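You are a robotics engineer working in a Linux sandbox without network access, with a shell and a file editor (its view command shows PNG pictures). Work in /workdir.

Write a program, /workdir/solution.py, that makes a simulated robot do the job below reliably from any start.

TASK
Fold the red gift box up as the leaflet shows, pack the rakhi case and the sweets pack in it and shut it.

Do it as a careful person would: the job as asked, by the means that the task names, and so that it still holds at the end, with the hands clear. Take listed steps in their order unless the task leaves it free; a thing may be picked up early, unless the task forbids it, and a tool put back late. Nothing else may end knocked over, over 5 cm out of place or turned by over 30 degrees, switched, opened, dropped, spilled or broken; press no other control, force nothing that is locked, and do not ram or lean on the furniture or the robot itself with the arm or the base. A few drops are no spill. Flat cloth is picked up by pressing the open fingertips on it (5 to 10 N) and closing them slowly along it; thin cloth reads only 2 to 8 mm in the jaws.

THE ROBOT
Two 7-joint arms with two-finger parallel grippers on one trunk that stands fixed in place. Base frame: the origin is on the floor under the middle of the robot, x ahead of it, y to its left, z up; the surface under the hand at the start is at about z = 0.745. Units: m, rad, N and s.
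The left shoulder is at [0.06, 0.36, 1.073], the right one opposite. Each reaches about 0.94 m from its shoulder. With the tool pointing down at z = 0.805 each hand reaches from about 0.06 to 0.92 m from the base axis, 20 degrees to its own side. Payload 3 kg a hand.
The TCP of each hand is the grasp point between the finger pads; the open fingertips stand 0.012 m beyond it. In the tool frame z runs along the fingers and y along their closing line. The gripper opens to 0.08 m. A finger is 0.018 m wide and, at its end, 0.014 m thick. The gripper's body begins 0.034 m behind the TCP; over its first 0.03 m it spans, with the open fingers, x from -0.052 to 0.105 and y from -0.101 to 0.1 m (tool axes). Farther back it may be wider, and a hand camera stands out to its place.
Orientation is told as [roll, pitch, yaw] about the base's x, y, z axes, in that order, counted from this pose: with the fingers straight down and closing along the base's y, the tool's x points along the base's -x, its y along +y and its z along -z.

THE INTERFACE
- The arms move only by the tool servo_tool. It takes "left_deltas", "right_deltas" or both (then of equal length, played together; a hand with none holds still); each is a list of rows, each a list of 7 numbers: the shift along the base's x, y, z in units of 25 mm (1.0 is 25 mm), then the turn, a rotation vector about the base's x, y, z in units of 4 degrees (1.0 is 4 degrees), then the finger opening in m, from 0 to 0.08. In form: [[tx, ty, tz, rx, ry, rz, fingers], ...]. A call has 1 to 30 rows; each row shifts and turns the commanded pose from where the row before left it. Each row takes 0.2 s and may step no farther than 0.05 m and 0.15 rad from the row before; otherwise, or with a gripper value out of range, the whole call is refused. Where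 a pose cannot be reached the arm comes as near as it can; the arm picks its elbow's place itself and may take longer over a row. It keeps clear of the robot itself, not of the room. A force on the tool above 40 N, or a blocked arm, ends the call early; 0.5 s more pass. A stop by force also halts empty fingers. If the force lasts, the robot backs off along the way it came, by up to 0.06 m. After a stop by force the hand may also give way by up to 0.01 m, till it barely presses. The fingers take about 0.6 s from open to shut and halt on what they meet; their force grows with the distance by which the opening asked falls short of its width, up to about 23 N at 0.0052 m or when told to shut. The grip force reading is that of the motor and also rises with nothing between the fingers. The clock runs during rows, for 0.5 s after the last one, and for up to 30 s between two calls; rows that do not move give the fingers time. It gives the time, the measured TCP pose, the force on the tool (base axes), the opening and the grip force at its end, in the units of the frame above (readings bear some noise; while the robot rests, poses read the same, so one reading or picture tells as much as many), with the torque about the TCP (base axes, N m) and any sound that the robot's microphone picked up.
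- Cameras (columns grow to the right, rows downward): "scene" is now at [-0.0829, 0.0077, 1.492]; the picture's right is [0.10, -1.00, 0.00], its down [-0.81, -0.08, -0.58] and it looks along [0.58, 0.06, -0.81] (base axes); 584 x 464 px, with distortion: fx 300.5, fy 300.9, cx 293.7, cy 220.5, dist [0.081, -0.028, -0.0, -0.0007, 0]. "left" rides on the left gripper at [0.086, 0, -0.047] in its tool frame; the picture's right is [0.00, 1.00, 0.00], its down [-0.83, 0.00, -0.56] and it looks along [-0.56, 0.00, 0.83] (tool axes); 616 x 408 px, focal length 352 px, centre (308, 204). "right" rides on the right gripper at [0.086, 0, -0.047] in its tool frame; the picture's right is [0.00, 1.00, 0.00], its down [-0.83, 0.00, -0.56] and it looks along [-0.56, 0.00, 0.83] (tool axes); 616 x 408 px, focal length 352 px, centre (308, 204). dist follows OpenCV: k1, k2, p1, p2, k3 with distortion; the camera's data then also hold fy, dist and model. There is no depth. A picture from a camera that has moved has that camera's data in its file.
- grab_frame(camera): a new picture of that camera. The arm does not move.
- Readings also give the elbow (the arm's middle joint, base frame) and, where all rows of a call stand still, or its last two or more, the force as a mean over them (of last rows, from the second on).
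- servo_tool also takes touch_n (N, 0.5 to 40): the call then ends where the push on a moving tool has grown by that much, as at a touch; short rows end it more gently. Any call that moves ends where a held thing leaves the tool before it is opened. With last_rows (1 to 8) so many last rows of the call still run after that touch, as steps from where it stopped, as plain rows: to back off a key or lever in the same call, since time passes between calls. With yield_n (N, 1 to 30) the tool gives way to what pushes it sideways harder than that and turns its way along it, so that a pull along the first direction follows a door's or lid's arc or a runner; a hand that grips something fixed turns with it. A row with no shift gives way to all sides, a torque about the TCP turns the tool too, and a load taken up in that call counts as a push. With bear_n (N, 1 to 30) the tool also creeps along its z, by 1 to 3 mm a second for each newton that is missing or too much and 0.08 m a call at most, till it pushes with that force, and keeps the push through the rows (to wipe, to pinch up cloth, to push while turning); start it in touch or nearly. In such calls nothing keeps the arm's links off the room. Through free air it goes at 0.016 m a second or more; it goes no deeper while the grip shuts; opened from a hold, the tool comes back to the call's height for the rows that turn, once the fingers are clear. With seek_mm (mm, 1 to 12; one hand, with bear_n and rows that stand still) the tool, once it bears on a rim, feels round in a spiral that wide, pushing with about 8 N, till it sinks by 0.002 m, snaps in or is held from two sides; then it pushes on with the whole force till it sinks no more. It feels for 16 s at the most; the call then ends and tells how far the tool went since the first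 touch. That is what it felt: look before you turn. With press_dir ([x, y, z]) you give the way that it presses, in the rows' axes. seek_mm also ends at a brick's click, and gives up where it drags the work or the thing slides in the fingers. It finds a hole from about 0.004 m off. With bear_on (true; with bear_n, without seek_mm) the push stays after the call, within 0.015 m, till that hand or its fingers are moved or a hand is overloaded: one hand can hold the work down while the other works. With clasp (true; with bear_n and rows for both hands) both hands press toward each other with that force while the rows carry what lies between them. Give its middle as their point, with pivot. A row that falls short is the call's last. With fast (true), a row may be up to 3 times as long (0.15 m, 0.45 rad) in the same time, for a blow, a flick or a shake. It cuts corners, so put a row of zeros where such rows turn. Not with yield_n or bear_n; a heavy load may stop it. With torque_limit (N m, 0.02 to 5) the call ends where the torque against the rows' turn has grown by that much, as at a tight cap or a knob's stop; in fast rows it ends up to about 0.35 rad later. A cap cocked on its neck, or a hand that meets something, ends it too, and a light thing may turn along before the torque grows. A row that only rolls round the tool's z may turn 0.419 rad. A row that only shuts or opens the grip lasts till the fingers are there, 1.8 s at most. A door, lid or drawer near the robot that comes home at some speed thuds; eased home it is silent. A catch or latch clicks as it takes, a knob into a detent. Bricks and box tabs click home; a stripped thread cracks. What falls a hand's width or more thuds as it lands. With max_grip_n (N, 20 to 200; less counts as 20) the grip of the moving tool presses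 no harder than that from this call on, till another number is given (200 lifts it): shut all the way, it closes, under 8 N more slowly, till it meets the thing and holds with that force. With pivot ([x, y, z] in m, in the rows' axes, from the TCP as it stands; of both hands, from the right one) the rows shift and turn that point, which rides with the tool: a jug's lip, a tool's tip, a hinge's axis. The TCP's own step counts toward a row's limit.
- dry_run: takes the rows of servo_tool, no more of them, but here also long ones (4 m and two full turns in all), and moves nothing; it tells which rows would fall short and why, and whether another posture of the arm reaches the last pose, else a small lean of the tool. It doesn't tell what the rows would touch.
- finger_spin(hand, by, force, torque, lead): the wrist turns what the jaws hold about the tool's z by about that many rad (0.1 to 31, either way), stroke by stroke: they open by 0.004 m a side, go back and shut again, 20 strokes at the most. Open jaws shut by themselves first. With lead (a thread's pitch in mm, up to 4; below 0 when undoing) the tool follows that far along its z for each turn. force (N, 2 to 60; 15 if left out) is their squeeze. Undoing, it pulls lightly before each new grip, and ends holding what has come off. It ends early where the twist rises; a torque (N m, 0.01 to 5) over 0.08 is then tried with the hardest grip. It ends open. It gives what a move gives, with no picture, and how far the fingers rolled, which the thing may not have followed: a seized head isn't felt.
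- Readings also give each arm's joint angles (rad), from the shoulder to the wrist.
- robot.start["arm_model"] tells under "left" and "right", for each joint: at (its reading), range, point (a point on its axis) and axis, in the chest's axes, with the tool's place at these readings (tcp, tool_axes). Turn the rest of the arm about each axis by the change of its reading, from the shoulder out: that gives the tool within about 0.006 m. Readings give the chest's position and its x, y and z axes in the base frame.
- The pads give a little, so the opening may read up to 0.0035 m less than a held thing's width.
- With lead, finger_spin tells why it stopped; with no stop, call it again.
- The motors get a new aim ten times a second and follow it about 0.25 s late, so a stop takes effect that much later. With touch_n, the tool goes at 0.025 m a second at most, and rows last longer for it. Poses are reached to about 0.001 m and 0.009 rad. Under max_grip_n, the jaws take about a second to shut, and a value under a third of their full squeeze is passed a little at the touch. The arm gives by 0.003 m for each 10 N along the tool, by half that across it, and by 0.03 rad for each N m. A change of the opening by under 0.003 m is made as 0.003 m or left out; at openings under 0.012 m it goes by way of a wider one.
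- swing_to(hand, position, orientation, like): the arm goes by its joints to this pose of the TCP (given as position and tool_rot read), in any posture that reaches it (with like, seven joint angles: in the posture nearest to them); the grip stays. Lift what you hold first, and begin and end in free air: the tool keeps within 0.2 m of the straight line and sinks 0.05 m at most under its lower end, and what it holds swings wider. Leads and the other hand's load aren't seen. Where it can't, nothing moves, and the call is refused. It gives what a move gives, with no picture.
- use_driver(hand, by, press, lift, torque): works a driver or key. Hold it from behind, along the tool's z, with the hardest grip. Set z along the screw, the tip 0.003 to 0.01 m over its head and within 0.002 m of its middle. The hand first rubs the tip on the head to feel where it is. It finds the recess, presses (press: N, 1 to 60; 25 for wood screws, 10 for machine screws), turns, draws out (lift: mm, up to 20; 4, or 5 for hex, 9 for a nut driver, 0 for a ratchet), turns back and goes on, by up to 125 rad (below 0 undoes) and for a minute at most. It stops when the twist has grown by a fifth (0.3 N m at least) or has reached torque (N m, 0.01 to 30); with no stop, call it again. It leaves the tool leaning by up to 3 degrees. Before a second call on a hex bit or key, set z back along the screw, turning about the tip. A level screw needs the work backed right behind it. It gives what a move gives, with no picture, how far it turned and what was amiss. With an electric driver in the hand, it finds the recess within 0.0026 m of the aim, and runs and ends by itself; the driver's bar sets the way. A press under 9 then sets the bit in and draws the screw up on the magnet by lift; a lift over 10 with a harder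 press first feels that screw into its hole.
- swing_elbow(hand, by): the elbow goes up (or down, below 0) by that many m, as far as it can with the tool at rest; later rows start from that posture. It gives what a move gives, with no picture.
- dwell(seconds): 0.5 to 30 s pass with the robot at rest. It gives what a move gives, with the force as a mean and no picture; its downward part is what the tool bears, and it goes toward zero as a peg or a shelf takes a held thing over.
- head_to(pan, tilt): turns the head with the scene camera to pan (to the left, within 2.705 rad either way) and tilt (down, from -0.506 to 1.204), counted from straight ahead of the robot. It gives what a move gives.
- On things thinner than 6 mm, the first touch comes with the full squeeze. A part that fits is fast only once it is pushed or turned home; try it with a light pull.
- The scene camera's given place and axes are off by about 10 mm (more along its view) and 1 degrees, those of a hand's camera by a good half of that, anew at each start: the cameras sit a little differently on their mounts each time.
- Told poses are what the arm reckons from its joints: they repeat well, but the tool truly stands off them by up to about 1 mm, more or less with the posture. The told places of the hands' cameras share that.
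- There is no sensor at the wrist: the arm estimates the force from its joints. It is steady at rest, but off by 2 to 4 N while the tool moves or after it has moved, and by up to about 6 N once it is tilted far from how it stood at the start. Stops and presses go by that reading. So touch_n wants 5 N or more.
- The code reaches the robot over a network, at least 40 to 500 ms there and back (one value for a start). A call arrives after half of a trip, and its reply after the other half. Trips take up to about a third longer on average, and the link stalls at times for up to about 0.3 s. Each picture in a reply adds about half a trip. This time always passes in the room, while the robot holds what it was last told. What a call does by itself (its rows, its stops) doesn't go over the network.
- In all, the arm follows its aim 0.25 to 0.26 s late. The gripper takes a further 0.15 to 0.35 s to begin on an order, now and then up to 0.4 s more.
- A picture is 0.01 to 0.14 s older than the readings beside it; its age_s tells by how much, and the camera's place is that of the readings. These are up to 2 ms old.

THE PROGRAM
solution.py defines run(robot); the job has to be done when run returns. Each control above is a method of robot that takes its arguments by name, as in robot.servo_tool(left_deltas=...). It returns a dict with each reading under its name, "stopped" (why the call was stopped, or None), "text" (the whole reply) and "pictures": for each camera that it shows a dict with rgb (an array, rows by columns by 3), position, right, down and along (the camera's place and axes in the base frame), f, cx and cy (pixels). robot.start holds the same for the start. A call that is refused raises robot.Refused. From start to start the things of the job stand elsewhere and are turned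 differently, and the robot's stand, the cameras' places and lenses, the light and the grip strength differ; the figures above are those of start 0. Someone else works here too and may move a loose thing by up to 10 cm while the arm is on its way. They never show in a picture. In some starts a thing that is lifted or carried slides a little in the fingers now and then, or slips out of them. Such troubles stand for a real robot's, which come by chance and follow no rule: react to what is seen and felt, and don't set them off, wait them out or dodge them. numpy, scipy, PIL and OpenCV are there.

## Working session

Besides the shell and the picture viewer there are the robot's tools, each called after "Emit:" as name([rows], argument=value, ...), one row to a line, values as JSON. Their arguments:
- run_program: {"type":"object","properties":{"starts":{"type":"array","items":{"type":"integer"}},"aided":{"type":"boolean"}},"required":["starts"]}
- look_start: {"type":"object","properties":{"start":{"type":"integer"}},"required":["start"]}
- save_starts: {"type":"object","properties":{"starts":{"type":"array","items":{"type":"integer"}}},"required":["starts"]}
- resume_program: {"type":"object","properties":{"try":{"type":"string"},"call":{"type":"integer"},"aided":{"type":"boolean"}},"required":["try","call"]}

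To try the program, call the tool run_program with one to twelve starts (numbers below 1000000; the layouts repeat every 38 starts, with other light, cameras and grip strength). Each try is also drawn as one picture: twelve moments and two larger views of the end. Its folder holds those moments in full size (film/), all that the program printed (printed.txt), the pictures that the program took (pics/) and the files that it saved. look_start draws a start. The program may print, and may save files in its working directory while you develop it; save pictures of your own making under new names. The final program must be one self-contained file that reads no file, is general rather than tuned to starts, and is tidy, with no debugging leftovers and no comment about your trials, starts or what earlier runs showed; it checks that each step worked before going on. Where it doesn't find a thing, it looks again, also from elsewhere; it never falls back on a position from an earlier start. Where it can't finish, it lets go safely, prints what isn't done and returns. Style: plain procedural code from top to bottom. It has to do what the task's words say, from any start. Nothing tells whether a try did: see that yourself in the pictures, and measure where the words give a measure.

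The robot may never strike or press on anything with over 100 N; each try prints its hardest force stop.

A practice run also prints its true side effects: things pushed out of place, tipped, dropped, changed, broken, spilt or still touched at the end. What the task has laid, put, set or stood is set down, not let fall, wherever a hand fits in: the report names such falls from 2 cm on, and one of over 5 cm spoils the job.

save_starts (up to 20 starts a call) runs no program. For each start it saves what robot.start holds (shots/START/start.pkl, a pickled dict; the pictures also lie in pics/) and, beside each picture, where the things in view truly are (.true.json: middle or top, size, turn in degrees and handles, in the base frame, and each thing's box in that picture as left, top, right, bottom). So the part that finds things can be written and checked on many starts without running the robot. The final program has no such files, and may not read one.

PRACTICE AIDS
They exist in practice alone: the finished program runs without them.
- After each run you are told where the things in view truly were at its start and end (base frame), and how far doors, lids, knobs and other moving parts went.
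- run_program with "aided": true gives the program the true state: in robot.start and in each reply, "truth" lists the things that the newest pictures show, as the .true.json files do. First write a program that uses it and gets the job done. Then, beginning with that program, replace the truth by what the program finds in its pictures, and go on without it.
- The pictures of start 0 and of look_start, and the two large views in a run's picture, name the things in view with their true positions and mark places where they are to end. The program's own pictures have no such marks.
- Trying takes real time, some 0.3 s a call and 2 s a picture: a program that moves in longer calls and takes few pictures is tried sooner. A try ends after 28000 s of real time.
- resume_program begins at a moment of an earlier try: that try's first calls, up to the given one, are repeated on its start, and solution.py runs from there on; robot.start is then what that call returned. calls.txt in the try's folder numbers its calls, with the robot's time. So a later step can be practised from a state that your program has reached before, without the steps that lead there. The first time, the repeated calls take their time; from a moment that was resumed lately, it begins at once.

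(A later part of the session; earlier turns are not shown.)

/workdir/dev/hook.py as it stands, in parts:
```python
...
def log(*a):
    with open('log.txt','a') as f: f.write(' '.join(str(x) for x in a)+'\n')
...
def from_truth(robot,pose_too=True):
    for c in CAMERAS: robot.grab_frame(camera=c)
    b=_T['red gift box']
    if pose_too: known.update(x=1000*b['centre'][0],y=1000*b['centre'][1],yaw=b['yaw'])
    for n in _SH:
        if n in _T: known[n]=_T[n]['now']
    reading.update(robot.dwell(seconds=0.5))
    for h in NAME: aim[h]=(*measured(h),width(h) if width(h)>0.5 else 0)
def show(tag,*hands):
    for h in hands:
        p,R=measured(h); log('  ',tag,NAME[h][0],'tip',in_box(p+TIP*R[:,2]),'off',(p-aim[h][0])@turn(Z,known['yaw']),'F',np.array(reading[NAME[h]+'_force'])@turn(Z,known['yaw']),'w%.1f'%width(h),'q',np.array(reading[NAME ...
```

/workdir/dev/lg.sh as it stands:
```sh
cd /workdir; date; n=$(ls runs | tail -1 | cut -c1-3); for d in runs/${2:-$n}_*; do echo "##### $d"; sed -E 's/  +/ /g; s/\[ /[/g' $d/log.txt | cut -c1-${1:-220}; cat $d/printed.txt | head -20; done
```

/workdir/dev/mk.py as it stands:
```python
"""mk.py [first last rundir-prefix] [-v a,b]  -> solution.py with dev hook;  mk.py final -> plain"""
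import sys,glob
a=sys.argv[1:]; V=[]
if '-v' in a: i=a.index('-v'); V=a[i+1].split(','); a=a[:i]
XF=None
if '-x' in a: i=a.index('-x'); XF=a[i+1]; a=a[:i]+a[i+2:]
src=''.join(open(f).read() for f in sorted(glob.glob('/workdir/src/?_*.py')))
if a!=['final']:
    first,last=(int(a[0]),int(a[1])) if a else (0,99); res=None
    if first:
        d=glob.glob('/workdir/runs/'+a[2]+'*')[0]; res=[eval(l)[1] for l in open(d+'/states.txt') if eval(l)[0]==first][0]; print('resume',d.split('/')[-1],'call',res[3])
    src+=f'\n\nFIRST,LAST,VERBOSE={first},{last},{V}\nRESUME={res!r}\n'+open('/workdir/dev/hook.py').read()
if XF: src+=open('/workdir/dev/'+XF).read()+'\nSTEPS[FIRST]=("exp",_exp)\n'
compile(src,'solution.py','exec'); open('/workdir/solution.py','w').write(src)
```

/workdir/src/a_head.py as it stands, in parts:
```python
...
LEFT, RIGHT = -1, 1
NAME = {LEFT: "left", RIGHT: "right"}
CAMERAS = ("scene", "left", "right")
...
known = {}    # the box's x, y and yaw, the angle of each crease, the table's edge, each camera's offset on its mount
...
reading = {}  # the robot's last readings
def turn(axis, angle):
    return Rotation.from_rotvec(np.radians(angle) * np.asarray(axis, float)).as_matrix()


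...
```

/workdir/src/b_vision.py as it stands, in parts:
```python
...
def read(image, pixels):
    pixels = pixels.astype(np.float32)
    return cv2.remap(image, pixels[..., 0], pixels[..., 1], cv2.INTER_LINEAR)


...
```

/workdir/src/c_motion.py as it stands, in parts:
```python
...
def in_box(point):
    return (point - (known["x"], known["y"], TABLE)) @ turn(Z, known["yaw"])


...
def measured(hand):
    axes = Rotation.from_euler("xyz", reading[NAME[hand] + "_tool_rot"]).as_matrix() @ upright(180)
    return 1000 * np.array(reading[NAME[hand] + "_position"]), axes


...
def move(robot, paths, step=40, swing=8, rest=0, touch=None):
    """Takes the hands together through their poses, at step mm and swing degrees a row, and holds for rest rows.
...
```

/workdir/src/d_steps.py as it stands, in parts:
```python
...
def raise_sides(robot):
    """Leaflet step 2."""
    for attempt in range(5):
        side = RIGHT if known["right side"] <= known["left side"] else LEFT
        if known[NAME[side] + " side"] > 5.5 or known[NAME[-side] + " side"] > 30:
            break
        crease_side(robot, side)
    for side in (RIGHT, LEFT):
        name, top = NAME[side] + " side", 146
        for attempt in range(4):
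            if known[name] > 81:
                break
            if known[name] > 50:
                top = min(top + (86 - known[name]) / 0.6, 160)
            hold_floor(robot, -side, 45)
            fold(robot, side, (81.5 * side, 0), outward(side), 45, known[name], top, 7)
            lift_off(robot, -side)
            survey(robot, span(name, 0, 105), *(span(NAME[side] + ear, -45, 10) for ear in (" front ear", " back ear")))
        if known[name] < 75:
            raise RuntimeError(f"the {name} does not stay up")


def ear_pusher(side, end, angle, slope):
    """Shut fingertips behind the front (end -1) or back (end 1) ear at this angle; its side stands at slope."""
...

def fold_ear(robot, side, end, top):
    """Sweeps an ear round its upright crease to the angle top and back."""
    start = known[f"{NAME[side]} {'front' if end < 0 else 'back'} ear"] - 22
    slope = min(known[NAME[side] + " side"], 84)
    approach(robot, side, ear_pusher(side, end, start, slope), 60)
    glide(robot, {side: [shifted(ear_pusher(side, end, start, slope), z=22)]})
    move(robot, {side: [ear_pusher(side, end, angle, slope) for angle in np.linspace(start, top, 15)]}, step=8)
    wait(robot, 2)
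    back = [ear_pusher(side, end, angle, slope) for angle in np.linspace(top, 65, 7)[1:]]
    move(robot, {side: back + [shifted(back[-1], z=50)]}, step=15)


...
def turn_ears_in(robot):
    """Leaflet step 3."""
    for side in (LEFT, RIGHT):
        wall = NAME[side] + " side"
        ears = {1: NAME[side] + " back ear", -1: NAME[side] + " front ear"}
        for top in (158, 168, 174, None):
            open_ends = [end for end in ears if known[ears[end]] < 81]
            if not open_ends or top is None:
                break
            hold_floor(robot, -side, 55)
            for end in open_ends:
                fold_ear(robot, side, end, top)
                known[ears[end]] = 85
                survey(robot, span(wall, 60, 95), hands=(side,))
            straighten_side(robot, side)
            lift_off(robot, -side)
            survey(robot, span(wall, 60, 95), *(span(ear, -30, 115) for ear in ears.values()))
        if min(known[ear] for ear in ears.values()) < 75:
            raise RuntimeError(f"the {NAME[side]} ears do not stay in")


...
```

```bash
cd /workdir && bash dev/lg.sh 200 | sed -E 's/ q \[[^]]*\]//'; ls runs/063*/pics | tail -8
```

```text
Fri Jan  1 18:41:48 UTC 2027
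##### runs/063_start28
== step 5 _exp t=615 call=245
 (-130, 55, 15) r tip [54.8 -163.6 47. ] off [0.8 -1.6 0.6] F [4.3 -3.3 3.6] w39.4 LS=83 RS=83 LFE=89 RFE=88 LBE=86 RBE=87 FW=33 WT=20 IW=14
 (-112, 68, 15) r tip [55. -144.7 59.5] off [1. -0.7 0.1] F [2.1 -2.3 2.6] w39.6 FW=51 IW=10
 (-95, 78, 15) r tip [54.9 -127.2 68.3] off [0.9 -0.2 -1.1] F [1.4 0.3 -1.4] w39.8 FW=69 WT=13 IW=6
 (-75, 81, 12) r tip [55.4 -108.1 73.3] off [1.4 -0.7 -0.8] F [3.5 0.3 -1.2] w39.8 FW=84
 (-60, 82, 9) r tip [55.1 -93.7 76.2] off [1.1 -0.9 -0.7] F [0.6 -2.9 -1.9] w39.4 LFE=97 FW=91 WT=16 IW=7
 (-44, 71, 3) r tip [54.7 -78.5 69.4] off [0.8 -1.4 0.2] F [0.6 -0.8 2.7] w39.4 LFE=108 WT=37 IW=13
 (-33, 53, 0) r tip [55.1 -68.5 54.5] off [1.1 -2.4 1.5] F [4. -5.2 9.2] w38.4 WT=62 IW=17
 (-33, 44, 0) r tip [55.1 -68.3 50.3] off [1.1 -2.3 6.3] F [6.3 -9. 22. ] w38.1 WT=56 IW=32
 (-35, 38, 0) r tip [55. -68. 49.1] off [1. -0.2 11.1] F [7.3 -8.3 32. ] w38.2 IW=34
 STOP #264 stopped in row 2 (right hand): the force on the tool passed its limit at 41 N (t [0.39, 0.6, 0.13, 2.14, -0.18, 0.4, -0.92] [0.26, 0.33, 0.44, 2.52, -0.52, 0.33, -0.38]
END box(455,16,-91) err(-4.0,0.3,-0.2) LS=84 RS=84 LFE=98 RFE=98 LBE=86 RBE=87 FW=91 WT=61 IW=28 BW=-0 LID=0 LW=1 RW=1 FL=0 edge 241.0
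329_right.json
329_right.png
346_scene.json
346_scene.png
347_left.json
347_left.png
348_right.json
348_right.png
```

```bash
cd /workdir && python3 - <<'E'
import cv2,numpy as np
d='runs/063_start28/pics/'
a=cv2.imread(d+'347_left.png'); b=cv2.imread(d+'348_right.png'); s=cv2.imread(d+'346_scene.png')[120:324,170:478]
s=cv2.resize(s,(616,408),interpolation=cv2.INTER_CUBIC)
cv2.imwrite('/tmp/m.png',np.hstack([s,b]))
E
grep -l "front_pose\|over_pose" runs/0[23]*/solution.py | tail -3; for r in 030 031 032 033; do echo == $r; cut -c1-170 runs/${r}_*/log.txt | head -32; done 2>/dev/null | head -75
```

```text
runs/037_start14/solution.py
runs/038_start14/solution.py
runs/039_start14/solution.py
== 030
start t=298 LS=90.0 RS=90.1 RFE=89.5 LBE=83.5 FW=88.7 WT=97.9 IW=40.4 LW=1.4 ([0.485, -0.023, 0.746], -89.0, 0)
(24, 0.034) r tip [ 44.5 -73.   23.7] err [-0.6  0.2 -0.3] F [-0.   3.2  2.8] w 0.0347
 t=300 LS=90.0 RS=90.1 RFE=89.5 LBE=83.5 FW=88.5 WT=97.6 IW=51.8 LW=1.4 ([0.484, -0.023, 0.746], -89.0, 0)

(20, 0.028) r tip [ 45.2 -72.6  19.1] err [ 0.1  0.6 -0.9] F [0.6 5.6 2. ] w 0.0286
 t=302 LS=90.0 RS=90.1 RFE=89.5 LBE=83.5 FW=88.6 WT=97.7 IW=60.2 LW=1.4 ([0.484, -0.023, 0.746], -89.0, 0)

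(16, 0.022) r tip [ 44.6 -71.1  16.7] err [-0.4  2.   0.7] F [1.4 8.  4.9] w 0.0239
 t=304 LS=90.0 RS=90.1 RFE=89.5 LBE=83.5 FW=88.6 WT=97.3 IW=60.8 LW=1.4 ([0.483, -0.023, 0.746], -89.0, 0)

(14, 0.016) r tip [ 44.5 -70.6  16.6] err [-0.5  2.5  2.6] F [-0.1  8.5  5.3] w 0.0211
 t=305 LS=90.0 RS=90.1 RFE=89.5 LBE=83.5 FW=88.6 WT=96.3 IW=62.3 LW=1.4 ([0.482, -0.023, 0.746], -89.0, 0)

(14, 0.012) r tip [ 44.5 -70.9  16.6] err [-0.5  2.1  2.6] F [0.2 7.1 5.9] w 0.0203
 t=307 LS=90.0 RS=90.1 RFE=89.5 LBE=83.5 FW=88.6 WT=93.2 IW=66.6 LW=1.4 ([0.482, -0.023, 0.746], -89.0, 0)

(14, 0.0) r tip [ 44.5 -71.   16.6] err [-0.5  2.   2.6] F [0.6 7.1 6.1] w 0.0202
 t=309 LS=90.0 RS=90.1 RFE=89.5 LBE=83.5 FW=88.6 WT=92.5 IW=67.6 LW=1.4 ([0.482, -0.023, 0.746], -89.0, 0)

open16 t=311 LS=90.0 RS=90.1 RFE=89.5 LBE=83.5 FW=88.8 WT=88.4 IW=73.3 LW=1.4 ([0.482, -0.023, 0.746], -89.0, 0)
open40 t=313 LS=90.0 RS=90.1 RFE=89.5 LBE=83.5 FW=87.4 WT=86.8 IW=59.5 LW=1.4 ([0.482, -0.023, 0.746], -89.0, 0)
end t=319 LS=90.0 RS=90.1 LFE=87.2 RFE=87.3 LBE=83.5 RBE=83.6 FW=50.4 WT=56.9 IW=39.9 LW=1.4 ([0.481, -0.023, 0.746], -89.0, 0)
== 031
start t=298 LS=90.0 RS=90.1 RFE=89.5 LBE=83.5 FW=88.7 WT=97.9 IW=40.4 LW=1.4 ([0.485, -0.023, 0.746], -89.0, 0)
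(18, 0.04) r tip [ 44.9 -74.3  17.2] err [-0.1 -0.3 -0.8] F [0.8 3.6 1.1] w 0.0402
 t=300 LS=90.0 RS=90.1 RFE=89.5 LBE=83.5 FW=88.6 WT=97.6 IW=55.8 LW=1.4 ([0.485, -0.023, 0.746], -89.0, 0)
(11, 0.04) r tip [ 45.5 -73.1   9.2] err [ 0.5 -0.6 -1.8] F [1.3 3.4 0.5] w 0.04
 t=302 LS=90.0 RS=90.1 RFE=89.5 LBE=83.5 FW=88.6 WT=97.4 IW=60.0 LW=1.4 ([0.485, -0.023, 0.746], -89.0, 0)
(6, 0.04) r tip [ 45.9 -71.8   4.6] err [ 0.9 -0.8 -1.4] F [1.1 3.  1.9] w 0.04
 t=304 LS=90.0 RS=90.1 RFE=89.5 LBE=83.5 FW=88.6 WT=97.1 IW=61.0 LW=1.4 ([0.484, -0.023, 0.746], -89.0, 0)
(6, 0.034) r tip [ 45.  -69.4   3.3] err [-0.1 -1.4 -2.7] F [ 0.6  2.8 -1.5] w 0.0346
 t=306 LS=90.0 RS=90.1 RFE=89.5 LBE=83.5 FW=88.6 WT=96.7 IW=61.2 LW=1.4 ([0.484, -0.023, 0.746], -89.0, 0)
(6, 0.028) r tip [ 45.8 -66.9   3.9] err [ 0.6 -0.7 -2.1] F [-0.1  4.  -1.9] w 0.0281
 t=308 LS=90.0 RS=90.1 RFE=89.5 LBE=83.5 FW=88.6 WT=96.2 IW=62.2 LW=1.4 ([0.483, -0.023, 0.746], -89.0, 0)
(6, 0.022) r tip [ 45.3 -68.6   3.9] err [ 0.2 -0.6 -2.1] F [ 1.6  6.  -0.9] w 0.0246
 t=309 LS=90.0 RS=90.1 RFE=89.5 LBE=83.5 FW=88.6 WT=90.4 IW=70.7 LW=1.4 ([0.483, -0.023, 0.746], -90.0, 0)
(6, 0.016) r tip [ 45.2 -71.7   4.3] err [ 0.1 -0.7 -1.7] F [ 0.5  5.  -0.9] w 0.0193
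 t=311 LS=90.0 RS=90.1 RFE=89.5 LBE=83.5 FW=88.6 WT=78.8 IW=88.7 LW=1.4 ([0.482, -0.023, 0.746], -90.0, 0)
(6, 0.012) r tip [ 44.8 -74.8   4.6] err [-0.2 -1.8 -1.4] F [1.1 2.3 0.8] w 0.0127
 t=313 LS=90.0 RS=90.1 RFE=89.6 LBE=83.5 FW=89.6 WT=70.1 IW=105.8 LW=1.4 ([0.482, -0.023, 0.746], -90.0, 0)
(6, 0.0) r tip [ 45.2 -75.8   4.2] err [ 0.2 -2.7 -1.8] F [ 0.2 -0.7  1.7] w 0.0092
 t=315 LS=90.0 RS=90.1 RFE=89.8 LBE=83.5 FW=90.3 WT=70.7 IW=109.4 LW=1.4 ([0.482, -0.023, 0.746], -89.0, 0)
open16 t=317 LS=90.0 RS=90.1 RFE=89.6 LBE=83.5 FW=89.8 WT=69.7 IW=108.5 LW=1.4 ([0.482, -0.023, 0.746], -89.0, 0)
open40 t=319 LS=90.0 RS=90.1 RFE=89.6 LBE=83.5 FW=89.8 WT=69.7 IW=108.5 LW=1.4 ([0.482, -0.023, 0.746], -89.0, 0)
end t=324 LS=90.0 RS=90.1 LFE=87.3 RFE=87.4 LBE=83.5 RBE=83.6 FW=51.6 WT=54.7 IW=63.2 LW=1.3 ([0.481, -0.023, 0.747], -89.0, 0)
== 032
start t=315 LS=90.0 RS=90.1 RFE=89.8 LBE=83.5 FW=90.3 WT=70.7 LW=1.4 ([0.482, -0.023, 0.746], -89.0, 0)
2 r tip [ 47.1 -73.5   4.3] err [ 0.2  0.1 -0.4] F [ 1.5 -2.5  1.5] w 0.0092
 t=316 LS=90.0 RS=90.1 RFE=89.8 LBE=83.5 FW=90.4 WT=71.5 LW=1.4 ([0.482, -0.023, 0.746], -89.0, 0)
4 r tip [ 47.8 -73.3   4.4] err [ 0.8  0.3 -0.6] F [ 2.9 -1.9 -0.5] w 0.0092
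 t=318 LS=90.0 RS=90.1 RFE=89.8 LBE=83.5 FW=90.3 WT=72.7 IW=107.5 LW=1.4 ([0.483, -0.023, 0.747], -89.0, 0)
6 r tip [ 47.8 -73.2   4.4] err [ 0.9  0.4 -0.9] F [ 3.  -1.7 -0.5] w 0.0092
 t=320 LS=90.0 RS=90.1 RFE=89.8 LBE=83.5 FW=90.3 WT=72.9 IW=107.3 LW=1.3 ([0.483, -0.023, 0.747], -89.0, 0)
8 r tip [ 47.9 -73.2   4.4] err [ 1.1  0.4 -1.2] F [ 3.  -1.6 -0.4] w 0.0092
 t=322 LS=90.0 RS=90.1 RFE=89.8 LBE=83.5 FW=90.3 WT=73.1 IW=107.1 LW=1.3 ([0.483, -0.023, 0.747], -89.0, 0)
10 r tip [ 47.9 -73.2   4.4] err [ 1.2  0.4 -1.4] F [ 2.9 -1.5 -0.4] w 0.0092
 t=323 LS=90.0 RS=90.1 RFE=89.8 LBE=83.5 FW=90.3 WT=73.3 IW=106.9 LW=1.3 ([0.483, -0.023, 0.747], -89.0, 0)
open16 t=325 LS=90.0 RS=90.1 RFE=89.6 LBE=83.5 FW=89.5 WT=77.0 IW=101.8 LW=1.3 ([0.483, -0.023, 0.746], -89.0, 0)
open40 t=327 LS=90.0 RS=90.1 RFE=89.6 LBE=83.5 FW=89.5 WT=78.9 IW=100.0 LW=1.3 ([0.483, -0.023, 0.746], -89.0, 0)
up t=329 LS=90.0 RS=90.1 RFE=89.6 LBE=83.5 RBE=83.6 FW=89.5 WT=78.9 IW=100.0 LW=1.3 ([0.483, -0.023, 0.746], -89.0, 0)
end t=333 LS=90.0 RS=90.1 RFE=89.6 LBE=83.5 RBE=83.6 FW=89.5 WT=78.9 IW=100.0 LW=1.3 ([0.482, -0.023, 0.746], -89.0, 0)
== 033
start t=334 LS=90.0 RS=90.1 RFE=89.6 LBE=83.5 RBE=83.6 FW=89.5 WT=78.9 IW=100.0 LW=1.3 ([0.482, -0.023, 0.746], -89.0, 0)
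50 r tip [  0.3 -72.2  50. ] err [ 0.2 -0.2  0. ] F [ 0.4  0.8 -1.1] w 0.0
 t=338 LS=90.0 RS=90.1 LBE=83.5 RBE=83.6 FW=89.5 WT=78.9 IW=100.0 LW=1.3 RW=1.3 ([0.482, -0.023, 0.746], -89.0, 0)
NOTE heard: click, click
48.5 r tip [  0.1 -72.   49. ] err [0.  0.  0.5] F [1.4 0.8 1.6] w 0.0
SND heard: click, click
 t=339 LS=90.0 RS=90.1 LBE=83.5 RBE=83.6 FW=89.5 WT=80.6 IW=98.4 LW=1.3 RW=1.3 ([0.482, -0.023, 0.746], -89.0, 0)
47 r tip [  0.1 -72.   48.8] err [0.  0.  1.8] F [2.1 0.2 4.5] w 0.0
 t=341 LS=90.0 RS=90.1 LBE=83.5 RBE=83.6 FW=89.5 WT=80.6 IW=98.4 LW=1.3 RW=1.3 ([0.482, -0.023, 0.746], -89.0, 0)
45 r tip [  0.3 -71.1  48.6] err [0.3 0.8 3.6] F [4.  0.6 8.3] w 0.0
 t=342 LS=90.0 RS=90.1 LBE=83.5 RBE=83.6 FW=90.3 WT=80.6 IW=98.4 LW=1.3 RW=1.3 ([0.482, -0.023, 0.746], -89.0, 0)
43 r tip [  0.3 -70.8  48.1] err [0.3 1.1 5.1] F [ 5.4  0.5 12.9] w 0.0
```

View /tmp/m.png

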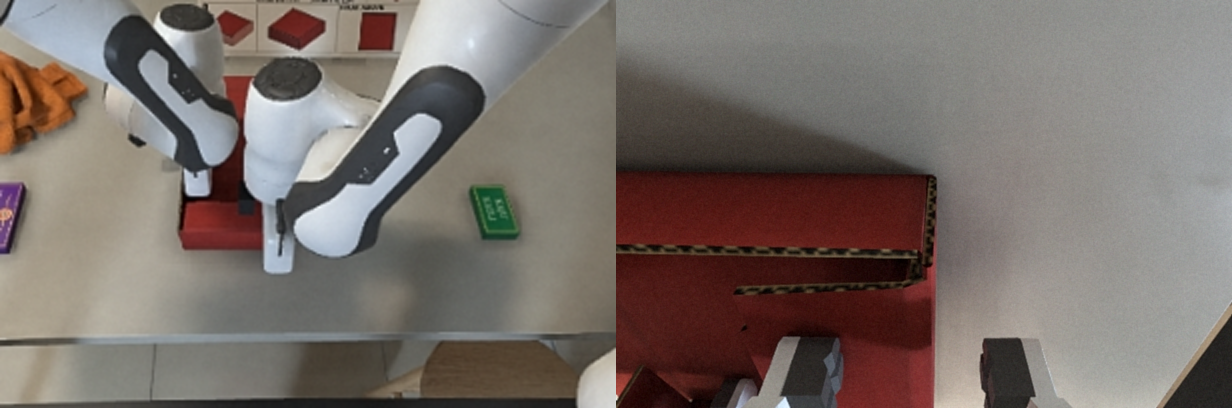

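```bash
cd /workdir && for r in 020 021 022 023 024 025 026 027 028 029; do echo "== $r $(head -c 0 /dev/null) $(wc -l < runs/${r}_*/calls.txt)"; grep -h "LS=\|RS=" runs/${r}_*/log.txt | sed -E 's/\(\[.*//' | awk 'NR==1{print} {l=$0} END{print l}' | cut -c1-150; done; sed -n 1,60p dev/f1.py
```

```text
== 020  110
start t=52 LS=8.9 RS=10.4 FW=1.0 LW=1.4 RW=1.4 
RE t=152 LS=73.5 RS=70.0 LFE=-6.0 RFE=81.4 LBE=73.5 RBE=81.6 LW=1.4 RW=1.4 
== 021  108
start t=94 LS=74.8 RS=74.9 LFE=-9.2 RFE=-9.4 LBE=-9.1 RBE=-9.4 LW=1.4 RW=1.4 
rel t=139 LS=82.2 RS=63.9 LFE=87.2 RFE=-9.0 LBE=85.1 RBE=88.9 RW=1.4 
== 022  117
start t=52 LS=8.9 RS=10.4 FW=1.0 LW=1.4 RW=1.4 
   rel t=188 LS=9.0 RS=90.5 RFE=-24.2 RBE=-25.1 LW=1.4 
== 023  135
start t=52 LS=8.9 RS=10.4 FW=1.0 LW=1.4 RW=1.4 
RE t=232 LS=85.4 RS=87.5 LFE=83.7 RFE=84.2 LBE=83.6 RBE=83.7 LW=1.4 RW=1.4 
== 024  119
start t=153 LS=80.2 RS=91.4 LFE=-28.4 RFE=-29.0 LBE=83.7 RBE=-29.0 LW=1.4 
 t=178 LS=79.9 RS=91.3 LFE=159.8 RFE=-29.0 LBE=83.7 RBE=-29.0 RW=1.4 
== 025  209
start t=232 LS=85.4 RS=87.5 LFE=83.7 RFE=84.2 LBE=83.6 RBE=83.7 LW=1.4 RW=1.4 
end t=307 LS=85.4 RS=87.5 LFE=83.7 RFE=84.3 LBE=83.5 RBE=83.7 LW=1.4 
== 026  208
start t=232 LS=85.4 RS=87.5 LFE=83.7 RFE=84.2 LBE=83.6 RBE=83.7 LW=1.4 
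end t=306 LS=85.4 RS=87.5 LFE=83.7 RFE=84.3 LBE=83.5 RBE=83.7 LW=1.4 
== 027  159
start t=232 LS=85.4 RS=87.5 LFE=83.7 RFE=84.2 LBE=83.6 RBE=83.7 LW=1.4 
a=42 r=0.8 w=0.1 t=252 LS=85.4 RS=87.5 LFE=83.7 RFE=84.2 LBE=83.5 RBE=83.7 FW=1.0 LW=1.4 RW=1.4 
== 028  174
start t=232 LS=85.4 RS=87.5 LFE=83.7 RFE=84.2 LBE=83.6 RBE=83.7 LW=1.4 
rel t=271 LS=85.4 RS=87.5 LFE=83.7 RFE=84.2 LBE=83.5 RBE=83.7 FW=8.8 WT=24.2 LW=1.4 RW=1.4 
== 029  208
start t=271 LS=85.4 RS=87.5 LFE=83.7 RFE=84.2 LBE=83.5 RBE=83.7 FW=8.8 WT=24.2 LW=1.4 RW=1.4 
end t=298 LS=90.0 RS=90.1 LFE=89.5 RFE=89.5 LBE=83.5 RBE=83.7 FW=88.7 WT=97.9 IW=40.3 LW=1.4 RW=1.3 
def up(h,dz=0.1,**k): return go(h,S.cmd[h][0]+[0,0,dz],**k)
def pin(s,u,v=0,n=26,z=3,g=0.08):
    h=HAND[s]
    play({h:[pin_pose(s,u,v,110,0,g),pin_pose(s,u,v,z+10,0,g)]}); go(h,*pin_pose(s,u,v,z,0,g),v=0.004); press(h,n)
def unpin(s,u=170):
    h=HAND[s]; p=Bx(pose(S.rep,h)[0]); g=S.cmd[h][2]
    go(h,W(p[0],p[1],p[2]+6),v=0.005); play({h:[(W(p[0],p[1],120),None,g),(W(s*u,p[1],150),None,g)]})
def side_pose(s,a,lean,d,sq=0):
    R=ori(90-90*s,(s*lean,0)); c,n=np.cos(D(a)),np.sin(D(a))
    if a<90-lean:
        q=(45.2-sq)*np.array([c,n])+1.5*np.array([n,-c])-d*np.array([np.sin(D(lean)),np.cos(D(lean))])
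    else: q=(45.2-d)*np.array([c,n])+(1.5-sq)*np.array([n,-c])
    return (at(s*(81.5+q[0]),0,1.5+q[1],R,(-9,0,TIP)),R,0)
def fold_side(s,top=158):
    h=HAND[s]; R=ori(90-90*s,(s*10,0))
    play({h:[(at(s*134,0,110,R,(-9,0,TIP)),R,0),(at(s*134,0,12,R,(-9,0,TIP)),R,0)]})
    go(h,at(s*131,0,3.3,R,(-9,0,TIP)),v=0.004)
    play({h:[side_pose(s,*x) for x in ((10,10,4.4,2),(15,12,4,3),(20,15,4,3),(30,20,4.5,3),(45,20,6,2),(60,20,8,1),(75,20,9,0),(90,20,9,0),(105,20,9,0),(120,20,9,0),(135,20,9,0),(top,20,9,0))]},v=0.006,hold=2)
    S.robot.dwell(seconds=20); pr('side',h); angles('',(h,))
    play({h:[side_pose(s,a,20,9) for a in (140,125,110,95,80,70)]},v=0.012)
    go(h,S.cmd[h][0]+S.B@[s*0.02,0,0.08]); angles('rel',(h,))
def ear_pose(s,t,e,dz=0,sig=84,r=33,lean=10):
    """s: side, t: -1 front, +1 back"""
    R=ori(90-90*s,(s*lean,0)); c,n=np.cos(D(e)),np.sin(D(e))
    a,v,b=-r*n+1.5*c,73+r*c+1.5*n,41
    u=81.5+a*np.sin(D(sig))+b*np.cos(D(sig)); z=1.5+b*np.sin(D(sig))-a*np.cos(D(sig))
    u+=9*np.clip(c/0.35,-1,1)-10*np.tan(D(lean)); v+=13.2*np.clip(n/0.35,-1,1)
    return (at(s*u,t*v,z-10+dz,R),R,0)
def fold_ear(s,t,top=165):
    h=HAND[s]
    play({h:[ear_pose(s,t,-45,70),ear_pose(s,t,-45,25)]})
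    assert go(h,*ear_pose(s,t,-45),v=0.008)
    assert play({h:[ear_pose(s,t,e) for e in np.linspace(-30,top,14)]},v=0.008,hold=2); pr('ear',h); pr('',HAND[-s]); angles('',(h,))
    play({h:[ear_pose(s,t,e) for e in np.linspace(top,65,7)[1:]]+[ear_pose(s,t,65,60)]},v=0.015); angles('rel',(h,))
def pad_lift(h,cam,P,out,L,top,back,want=1.4,step=7,g=0.05,log=True):
    P=np.array(P,float); out=np.array(out,float)
    R=ori(cam,3*out); tp=(0,g*500*yside(R,out),TIP)
    def arc(a,r):
        q=P+out*((L+r)*np.cos(D(a))-L); return (at(q[0],q[1],0.2+(L+r)*np.sin(D(a)),R,tp),R,g)
    p=arc(0,8)[0]
    play({h:[(p+[0,0,0.11],R,g),(p+[0,0,0.012],R,g)]}); go(h,p,v=0.004)
    w0=S.rep[h+'_gripper_width']; r=0; 
    def load(): return (S.rep[h+'_gripper_width']-w0)*1000
    for i in range(6):
        go(h,*arc(0,r),v=0.003,hold=1)
        if abs(load()-want)<0.25: break
        r-=np.clip((want-load())/0.42,-2.5,2.5)
    print('contact r=%.1f w=%.1f'%(r,load()))
    n=int(np.ceil(D(top)*L/step)); path=[]; drift=0
    for a in np.linspace(0,top,n+1)[1:]:
        e=np.clip((want-load())/0.42,-2,2); drift=0.6*drift+0.3*e; r-=0.7*e+drift
        assert go(h,*arc(a,r),v=0.005); path.append((a,r))
        if log: angles('a=%.0f r=%.1f w=%.1f'%(a,r,load()),(h,))
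        if load()<0.15: print('LOST'); return False
    play({h:[arc(a,r+2) for a,r in path[::-1] if a>back]+[arc(back,15)]},v=0.008); 
    go(h,S.cmd[h][0]+[0,0,0.05]); angles('rel',(h,)); return True
def nudge(s):
    h=HAND[s]
    assert play({h:[side_pose(s,50,20,-30),side_pose(s,55,20,9)]},v=0.03)
    assert play({h:[side_pose(s,a,20,9) for a in (70,85,94,85,70,55)]},v=0.008); go(h,W(s*170,0,150)); angles('nudge',(h,))
```

```bash
cd /workdir && python3 - <<'E'
p='src/d_steps.py'; s=open(p).read()
s=s.replace('''        name, top = NAME[side] + " side", 146
        for attempt in range(4):
            if known[name] > 81:
                break
            if known[name] > 50:
                top = min(top + (86 - known[name]) / 0.6, 160)''','''        name, top = NAME[side] + " side", 146
        for attempt in range(5):
            if known[name] > 86:
                break
            if known[name] > 50:
                top = min(top + (88 - known[name]) / 0.6, 168)''')
s=s.replace("if known[name] < 75:\n            raise RuntimeError(f\"the {name} does not stay up\")","if known[name] < 82:\n            raise RuntimeError(f\"the {name} does not stay up\")")
s=s.replace("for top in (158, 168, 174, None):","for top in (155, 163, 170, None):")
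s=s.replace("if known[ears[end]] < 81]","if known[ears[end]] < 79]")
s=s.replace("fold_ear(robot, side, end, top)\n","fold_ear(robot, side, end, top + 6 * (end > 0))\n")
open(p,'w').write(s)
E
python3 dev/mk.py 3 99 058 -v roll_front,tip_box,slide,pin_lid
```

```text
resume 058_start28 call 69
```

Emit:
resume_program(try="058_start28", call=69, aided=true)

```text
start 28: the program ran to its end; ended at 433 s after 128 calls; force stops 1, the hardest at 40 N; side effects: none; picture: runs/064_start28/film.png
truly, at the start (base frame, m): red gift box middle [0.448, -0.031, 0.746], turned -123.0 degrees; rakhi case middle [0.478, 0.246, 0.754], turned 172.0 degrees; red gift box inside top [0.45, -0.032, 0.748], turned -123.0 degrees; sweets pack middle [0.444, -0.319, 0.754], turned -96.0 degrees; red gift box right lid wing middle [0.563, -0.216, 0.746], turned to 0.0 degrees (shut 90.0, open 0.0); red gift box left side middle [0.504, 0.056, 0.746], turned to 0.0 degrees (shut 90.0, open 0.0); red gift box left back ear middle [0.587, 0.003, 0.746], turned to 0.0 degrees (shut 90.0, open 0.0); red gift box left front ear middle [0.419, 0.111, 0.746], turned to -0.0 degrees (shut 90.0, open 0.0); red gift box right back ear middle [0.476, -0.172, 0.746], turned to 0.0 degrees (shut 90.0, open 0.0); red gift box lid flap middle [0.687, -0.183, 0.746], turned to 0.0 degrees (shut 90.0, open 0.0); red gift box lid middle [0.611, -0.135, 0.746], turned to 0.0 degrees (shut 90.0, open 0.0); red gift box left lid wing middle [0.664, -0.058, 0.746], turned to 0.0 degrees (shut 90.0, open 0.0); red gift box back wall middle [0.532, -0.085, 0.746], turned to -0.0 degrees (shut 90.0, open 0.0); orange t-shirt middle [0.671, 0.405, 0.777], its own corners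 (two of the hem, then the upper outer ends) [[0.592, 0.4, 0.746], [0.664, 0.408, 0.746], [0.72, 0.306, 0.746], [0.616, 0.482, 0.746]], the middle of its top edge [0.755, 0.382, 0.75], 20% lying open; red gift box front wall middle [0.365, 0.022, 0.746], turned to -0.0 degrees (shut 90.0, open 0.0); red gift box right side middle [0.392, -0.119, 0.746], turned to 0.0 degrees (shut 90.0, open 0.0)
truly, at the end (base frame, m): red gift box middle [0.474, -0.005, 0.747], turned -94.0 degrees; rakhi case middle [0.44, 0.375, 0.754], turned 180.0 degrees; red gift box inside top [0.476, -0.005, 0.748], turned -94.0 degrees; sweets pack middle [0.441, -0.375, 0.754], turned 180.0 degrees; orange t-shirt middle [0.671, 0.405, 0.777], its own corners (two of the hem, then the upper outer ends) [[0.592, 0.4, 0.746], [0.664, 0.408, 0.746], [0.72, 0.306, 0.746], [0.616, 0.482, 0.746]], the middle of its top edge [0.755, 0.382, 0.75], 20% lying open; red gift box right back ear middle [0.566, -0.101, 0.769], turned to -16.6 degrees (shut 90.0, open 0.0); red gift box right side middle [0.469, -0.087, 0.769], turned to 88.0 degrees (shut 90.0, open 0.0); red gift box left side middle [0.48, 0.077, 0.769], turned to 88.1 degrees (shut 90.0, open 0.0); red gift box right front ear middle [0.368, -0.088, 0.769], turned to -16.6 degrees (shut 90.0, open 0.0); red gift box left back ear middle [0.552, 0.047, 0.77], turned to 88.1 degrees (shut 90.0, open 0.0); red gift box left front ear middle [0.386, 0.064, 0.77], turned to 44.9 degrees (shut 90.0, open 0.0); red gift box right lid wing middle [0.664, -0.112, 0.747], turned to 1.3 degrees (shut 90.0, open 0.0); red gift box left lid wing middle [0.677, 0.076, 0.747], turned to 1.4 degrees (shut 90.0, open 0.0); red gift box back wall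 middle [0.574, -0.011, 0.746], turned to 0.0 degrees (shut 90.0, open 0.0); red gift box front wall middle [0.375, 0.002, 0.747], turned to 0.0 degrees (shut 90.0, open 0.0); red gift box lid middle [0.667, -0.018, 0.746], turned to -0.0 degrees (shut 90.0, open 0.0)
truly, parts that move: red gift box right lid wing turns from 90 (shut) to 0 (open) degrees: 0 at the start, 0 to 1.6 on the way, 1.3 at the end; red gift box left side turns from 90 (shut) to 0 (open) degrees: 0 at the start, 0 to 147.3 on the way, 88.1 at the end; red gift box left back ear turns from 90 (shut) to 0 (open) degrees: 0 at the start, -30.8 to 155.8 on the way, 88.1 at the end; red gift box left front ear turns from 90 (shut) to 0 (open) degrees: -0 at the start, -30.8 to 69.3 on the way, 44.9 at the end; red gift box right back ear turns from 90 (shut) to 0 (open) degrees: 0 at the start, -35.4 to 0.1 on the way, -16.6 at the end; red gift box lid flap turns from 90 (shut) to 0 (open) degrees: 0 at the start, 0 to 0 on the way, 0 at the end; red gift box lid turns from 90 (shut) to 0 (open) degrees: 0 at the start, -0.1 to 0.3 on the way, -0 at the end; red gift box left lid wing turns from 90 (shut) to 0 (open) degrees: 0 at the start, 0 to 1.6 on the way, 1.4 at the end
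Stopped while turning the ears in: stopped in row 22 (right hand): the force on the tool passed its limit at 40 N (the readings are from after the stop); the commanded pose is now the measured one. Not done: turning the ears in, rolling the front wall, creasing the lid, raising the back wall, folding the wings, folding the flap, end.
```

```bash
cd /workdir && bash dev/lg.sh 200; tail -14 runs/064*/calls.txt | cut -c1-60; grep -h "ear\|LFE" runs/023_*/log.txt | cut -c1-150 | head -20; grep -n "fold_ear\|nudge\|dz" runs/023_*/solution.py | tail
```

```text
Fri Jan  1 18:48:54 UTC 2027
##### runs/064_start28
== step 3 raise_sides t=134 call=69
#85 t=173 survey ok=0.90 box(458,0,-92) err(0.2,0.3,0.4) LS=0/1 RS=5/6 0.3s
#101 t=214 survey ok=0.91 box(458,3,-92) err(-0.5,-0.7,0.3) LS=8/8 RS=7/8 0.3s
#120 t=257 survey ok=0.92 box(457,3,-92) err(-0.4,-0.0,0.3) RS=83/83 RFE=-0/-0 RBE=-0/-0 0.5s
#139 t=299 survey ok=0.91 box(456,3,-92) err(-0.1,0.1,0.3) RS=88/88 RFE=-16/-17 RBE=-17/-17 0.5s
#158 t=342 survey ok=0.93 box(455,4,-92) err(0.0,-0.5,0.3) LS=83/83 LFE=-1/-0 LBE=-1/-1 0.5s
#177 t=384 survey ok=0.93 box(454,4,-92) err(0.4,-0.1,0.3) LS=88/88 LFE=-14/-14 LBE=-15/-14 0.5s
== step 4 turn_ears_in t=384 call=177
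#190 t=415 survey ok=0.76 box(454,4,-92) err(-0.4,-0.9,0.4) LS=79/80 LBE=85/88 0.2s
 STOP #194 fold_ear<turn_ears_in stopped in row 22 (right hand): the force on the tool passed its limit at 40 N ( [0.68, 0.28, 0.14, 2.63, 0.64, 0.15, -1.41] [0.56, 0.5, 0.08, 2.35, -0.14, 0.3, -0.76]
FAIL RuntimeError('stopped in row 22 (right hand): the force on the tool passed its limit at 40 N (the readings are from after the stop); the commanded pose is now the measured one')
END box(453,4,-92) err(-20.8,9.5,2.4) LS=88 RS=88 LFE=45 RFE=-17 LBE=88 RBE=-17 FW=0 WT=-0 IW=-0 BW=0 LID=-0 LW=1 RW=1 edge 241.0
Stopped while turning the ears in: stopped in row 22 (right hand): the force on the tool passed its limit at 40 N (the readings are from after the stop); the commanded pose is now the measured one. Not done: turning the ears in, rolling the front wall, creasing the lid, raising the back wall, folding the wings, folding the flap, end.
184 397.7 s grab_frame
185 399.3 s servo_tool
186 406.6 s servo_tool
187 409.5 s dwell
188 412.5 s servo_tool
189 415.1 s servo_tool
190 415.5 s grab_frame
191 418.4 s servo_tool
192 418.9 s grab_frame
193 420.5 s servo_tool
194 425.9 s servo_tool
195 427.7 s servo_tool
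196 429.6 s servo_tool
197 433.1 s servo_tool
 t=108 LS=152.7 RS=91.4 LFE=-52.8 RFE=-29.0 LBE=-52.8 RBE=-29.0 LW=1.4 ([0.475, -0.021, 0.746], -89.0, 0)
rel t=132 LS=91.3 RS=91.4 LFE=-28.5 RFE=-29.0 LBE=-28.5 RBE=-29.0 RW=1.4 ([0.475, -0.021, 0.746], -89.0, 0)
L t=135 LS=91.3 RS=91.4 LFE=-28.5 RFE=-29.0 LBE=-28.5 RBE=-29.0 LW=1.4 RW=1.4 ([0.474, -0.02, 0.747], -89.0, 0)
ear l tip [-64.9  52.2  33.4] err [0.1 0.9 0.1] F [2.4 0.7 0.4] w 0.0
 t=150 LS=80.2 RS=91.4 LFE=-28.5 RFE=-29.0 LBE=159.3 RBE=-29.0 LW=1.4 ([0.472, -0.021, 0.746], -88.0, 0)
rel t=153 LS=80.2 RS=91.4 LFE=-28.4 RFE=-29.0 LBE=83.7 RBE=-29.0 LW=1.4 ([0.472, -0.021, 0.746], -88.0, 0)
ear l tip [-64.7 -51.2  33.5] err [0.4 0.  0.2] F [ 0.9 -2.3  0.4] w 0.0
 t=163 LS=79.6 RS=91.3 LFE=160.3 RFE=-29.0 LBE=83.6 RBE=-29.0 RW=1.4 ([0.48, -0.025, 0.746], -92.0, 0)
rel t=166 LS=79.6 RS=91.3 LFE=83.9 RFE=-29.0 LBE=83.6 RBE=-29.0 RW=1.4 ([0.48, -0.025, 0.746], -91.0, 0)
nudge t=172 LS=85.4 RS=91.3 LFE=83.9 RFE=-29.0 LBE=83.6 RBE=-29.0 RW=1.4 ([0.479, -0.025, 0.746], -91.0, 0)
LE t=176 LS=85.4 RS=91.3 LFE=83.8 RFE=-29.0 LBE=83.6 RBE=-29.0 LW=1.4 RW=1.4 ([0.479, -0.025, 0.747], -91.0, 0)
ear r tip [64.9 51.9 32.8] err [-0.2  0.6 -0.5] F [ 0.5  0.3 -2.4] w 0.0
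 t=191 LS=85.4 RS=80.3 LFE=83.8 RFE=-29.0 LBE=83.6 RBE=160.2 RW=1.4 ([0.477, -0.024, 0.746], -92.0, 0)
rel t=194 LS=85.4 RS=80.3 LFE=83.8 RFE=-28.9 LBE=83.6 RBE=83.8 RW=1.4 ([0.477, -0.024, 0.746], -92.0, 0)
ear r tip [ 64.3 -50.7  32.7] err [-0.7  0.6 -0.6] F [-1.9  2.  -0.1] w 0.0
 t=204 LS=85.4 RS=79.9 LFE=83.7 RFE=160.7 LBE=83.6 RBE=83.7 LW=1.4 ([0.484, -0.021, 0.746], -89.0, 0)
rel t=206 LS=85.4 RS=79.2 LFE=83.7 RFE=84.2 LBE=83.6 RBE=83.7 LW=1.4 ([0.484, -0.021, 0.746], -89.0, 0)
nudge t=213 LS=85.4 RS=87.5 LFE=83.7 RFE=84.2 LBE=83.6 RBE=83.7 LW=1.4 ([0.484, -0.021, 0.746], -89.0, 0)
 t=220 LS=85.4 RS=87.5 LFE=83.7 RFE=84.2 LBE=83.6 RBE=83.7 LW=1.4 ([0.483, -0.022, 0.746], -89.0, 0)
 t=222 LS=85.4 RS=87.5 LFE=83.7 RFE=84.2 LBE=83.6 RBE=83.7 LW=1.4 ([0.483, -0.022, 0.746], -89.0, 0)
104:def up(h,dz=0.1,**k): return go(h,S.cmd[h][0]+[0,0,dz],**k)
125:def ear_pose(s,t,e,dz=0,sig=84,r=33,lean=10):
131:    return (at(s*u,t*v,z-10+dz,R),R,0)
132:def fold_ear(s,t,top=165):
146:def nudge(s):
149:    assert play({h:[side_pose(s,a,20,9) for a in (70,85,94,85,70,55)]},v=0.008); go(h,W(s*170,0,150)); angles('nudge',(h,))
155:    pin(1,55,n=18); fold_ear(-1,1); fold_ear(-1,-1); nudge(-1); unpin(1); setbox(angles('LE',('scene',)))
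156:    pin(-1,-55,n=18); fold_ear(1,1); fold_ear(1,-1); nudge(1); lift_front(); go('right',W(170,-100,150)); unpin(-1); setbox(angles('RE',('scene',)))
```

```bash
cd /workdir && cat > dev/x1.py <<'E'

def _exp(robot):
    from_truth(robot)
    show('start',LEFT,RIGHT)
    for angle in np.linspace(-36,155,15):
        try: move(robot,{LEFT:[ear_pusher(LEFT,-1,angle,79)]},step=8)
        except RuntimeError: break
        show('%.0f'%angle,LEFT); log('        R F',np.array(reading['right_force'])@turn(Z,known['yaw']),in_box(measured(RIGHT)[0]))
    show('end',LEFT,RIGHT)
    for c in CAMERAS: robot.grab_frame(camera=c)
    raise SystemExit
E
python3 dev/mk.py 4 99 064 -x x1.py
```

```text
resume 064_start28 call 177
```

Emit:
resume_program(try="064_start28", call=193, aided=true)

```text
start 28: the program ran to its end; ended at 446 s after 22 calls; force stops 0; side effects: post box is still touched; post box left front ear is still touched; picture: runs/065_start28/film.png
truly, at the start (base frame, m): red gift box middle [0.448, -0.031, 0.746], turned -123.0 degrees; rakhi case middle [0.478, 0.246, 0.754], turned 172.0 degrees; red gift box inside top [0.45, -0.032, 0.748], turned -123.0 degrees; sweets pack middle [0.444, -0.319, 0.754], turned -96.0 degrees; red gift box right lid wing middle [0.563, -0.216, 0.746], turned to 0.0 degrees (shut 90.0, open 0.0); red gift box left side middle [0.504, 0.056, 0.746], turned to 0.0 degrees (shut 90.0, open 0.0); red gift box left back ear middle [0.587, 0.003, 0.746], turned to 0.0 degrees (shut 90.0, open 0.0); red gift box left front ear middle [0.419, 0.111, 0.746], turned to -0.0 degrees (shut 90.0, open 0.0); red gift box right back ear middle [0.476, -0.172, 0.746], turned to 0.0 degrees (shut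 90.0, open 0.0); red gift box lid flap middle [0.687, -0.183, 0.746], turned to 0.0 degrees (shut 90.0, open 0.0); red gift box lid middle [0.611, -0.135, 0.746], turned to 0.0 degrees (shut 90.0, open 0.0); red gift box left lid wing middle [0.664, -0.058, 0.746], turned to 0.0 degrees (shut 90.0, open 0.0); red gift box back wall middle [0.532, -0.085, 0.746], turned to -0.0 degrees (shut 90.0, open 0.0); orange t-shirt middle [0.671, 0.405, 0.777], its own corners (two of the hem, then the upper outer ends) [[0.592, 0.4, 0.746], [0.664, 0.408, 0.746], [0.72, 0.306, 0.746], [0.616, 0.482, 0.746]], the middle of its top edge [0.755, 0.382, 0.75], 20% lying open; red gift box front wall middle [0.365, 0.022, 0.746], turned to -0.0 degrees (shut 90.0, open 0.0); red gift box right side middle [0.392, -0.119, 0.746], turned to 0.0 degrees (shut 90.0, open 0.0)
truly, at the end (base frame, m): red gift box middle [0.459, 0.003, 0.746], turned -94.0 degrees; rakhi case middle [0.44, 0.375, 0.754], turned 180.0 degrees; red gift box inside top [0.46, 0.002, 0.748], turned -94.0 degrees; sweets pack middle [0.441, -0.375, 0.754], turned 180.0 degrees; red gift box left front ear middle [0.415, 0.077, 0.771], turned to 150.3 degrees (shut 90.0, open 0.0); red gift box right side middle [0.453, -0.08, 0.769], turned to 88.1 degrees (shut 90.0, open 0.0); red gift box left side middle [0.465, 0.088, 0.769], turned to 80.4 degrees (shut 90.0, open 0.0); red gift box front wall middle [0.36, 0.009, 0.747], turned to 0.0 degrees (shut 90.0, open 0.0); red gift box wall top middle [0.334, 0.011, 0.747], turned to 0.0 degrees (shut 90.0, open 0.0); red gift box right front ear middle [0.352, -0.081, 0.769], turned to -16.6 degrees (shut 90.0, open 0.0); red gift box right back ear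 middle [0.55, -0.094, 0.769], turned to -16.6 degrees (shut 90.0, open 0.0); red gift box back wall middle [0.558, -0.004, 0.747], turned to 0.0 degrees (shut 90.0, open 0.0); red gift box inner wall middle [0.308, 0.013, 0.747], turned to -0.0 degrees (shut 90.0, open 0.0); red gift box right lid wing middle [0.648, -0.105, 0.747], turned to 1.3 degrees (shut 90.0, open 0.0); red gift box lid middle [0.652, -0.011, 0.747], turned to -0.0 degrees (shut 90.0, open 0.0); red gift box left lid wing middle [0.661, 0.083, 0.747], turned to 1.4 degrees (shut 90.0, open 0.0)
truly, parts that move: red gift box right lid wing turns from 90 (shut) to 0 (open) degrees: 0 at the start, 0 to 1.6 on the way, 1.3 at the end; red gift box left side turns from 90 (shut) to 0 (open) degrees: 0 at the start, 0 to 147.3 on the way, 80.4 at the end; red gift box left back ear turns from 90 (shut) to 0 (open) degrees: 0 at the start, -30.8 to 155.8 on the way, 88.2 at the end; red gift box left front ear turns from 90 (shut) to 0 (open) degrees: -0 at the start, -30.8 to 150.7 on the way, 150.3 at the end; red gift box right back ear turns from 90 (shut) to 0 (open) degrees: 0 at the start, -35.4 to 0.1 on the way, -16.6 at the end; red gift box lid flap turns from 90 (shut) to 0 (open) degrees: 0 at the start, 0 to 0 on the way, 0 at the end; red gift box lid turns from 90 (shut) to 0 (open) degrees: 0 at the start, -0.1 to 0.3 on the way, -0 at the end; red gift box left lid wing turns from 90 (shut) to 0 (open) degrees: 0 at the start, 0 to 1.6 on the way, 1.4 at the end
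```

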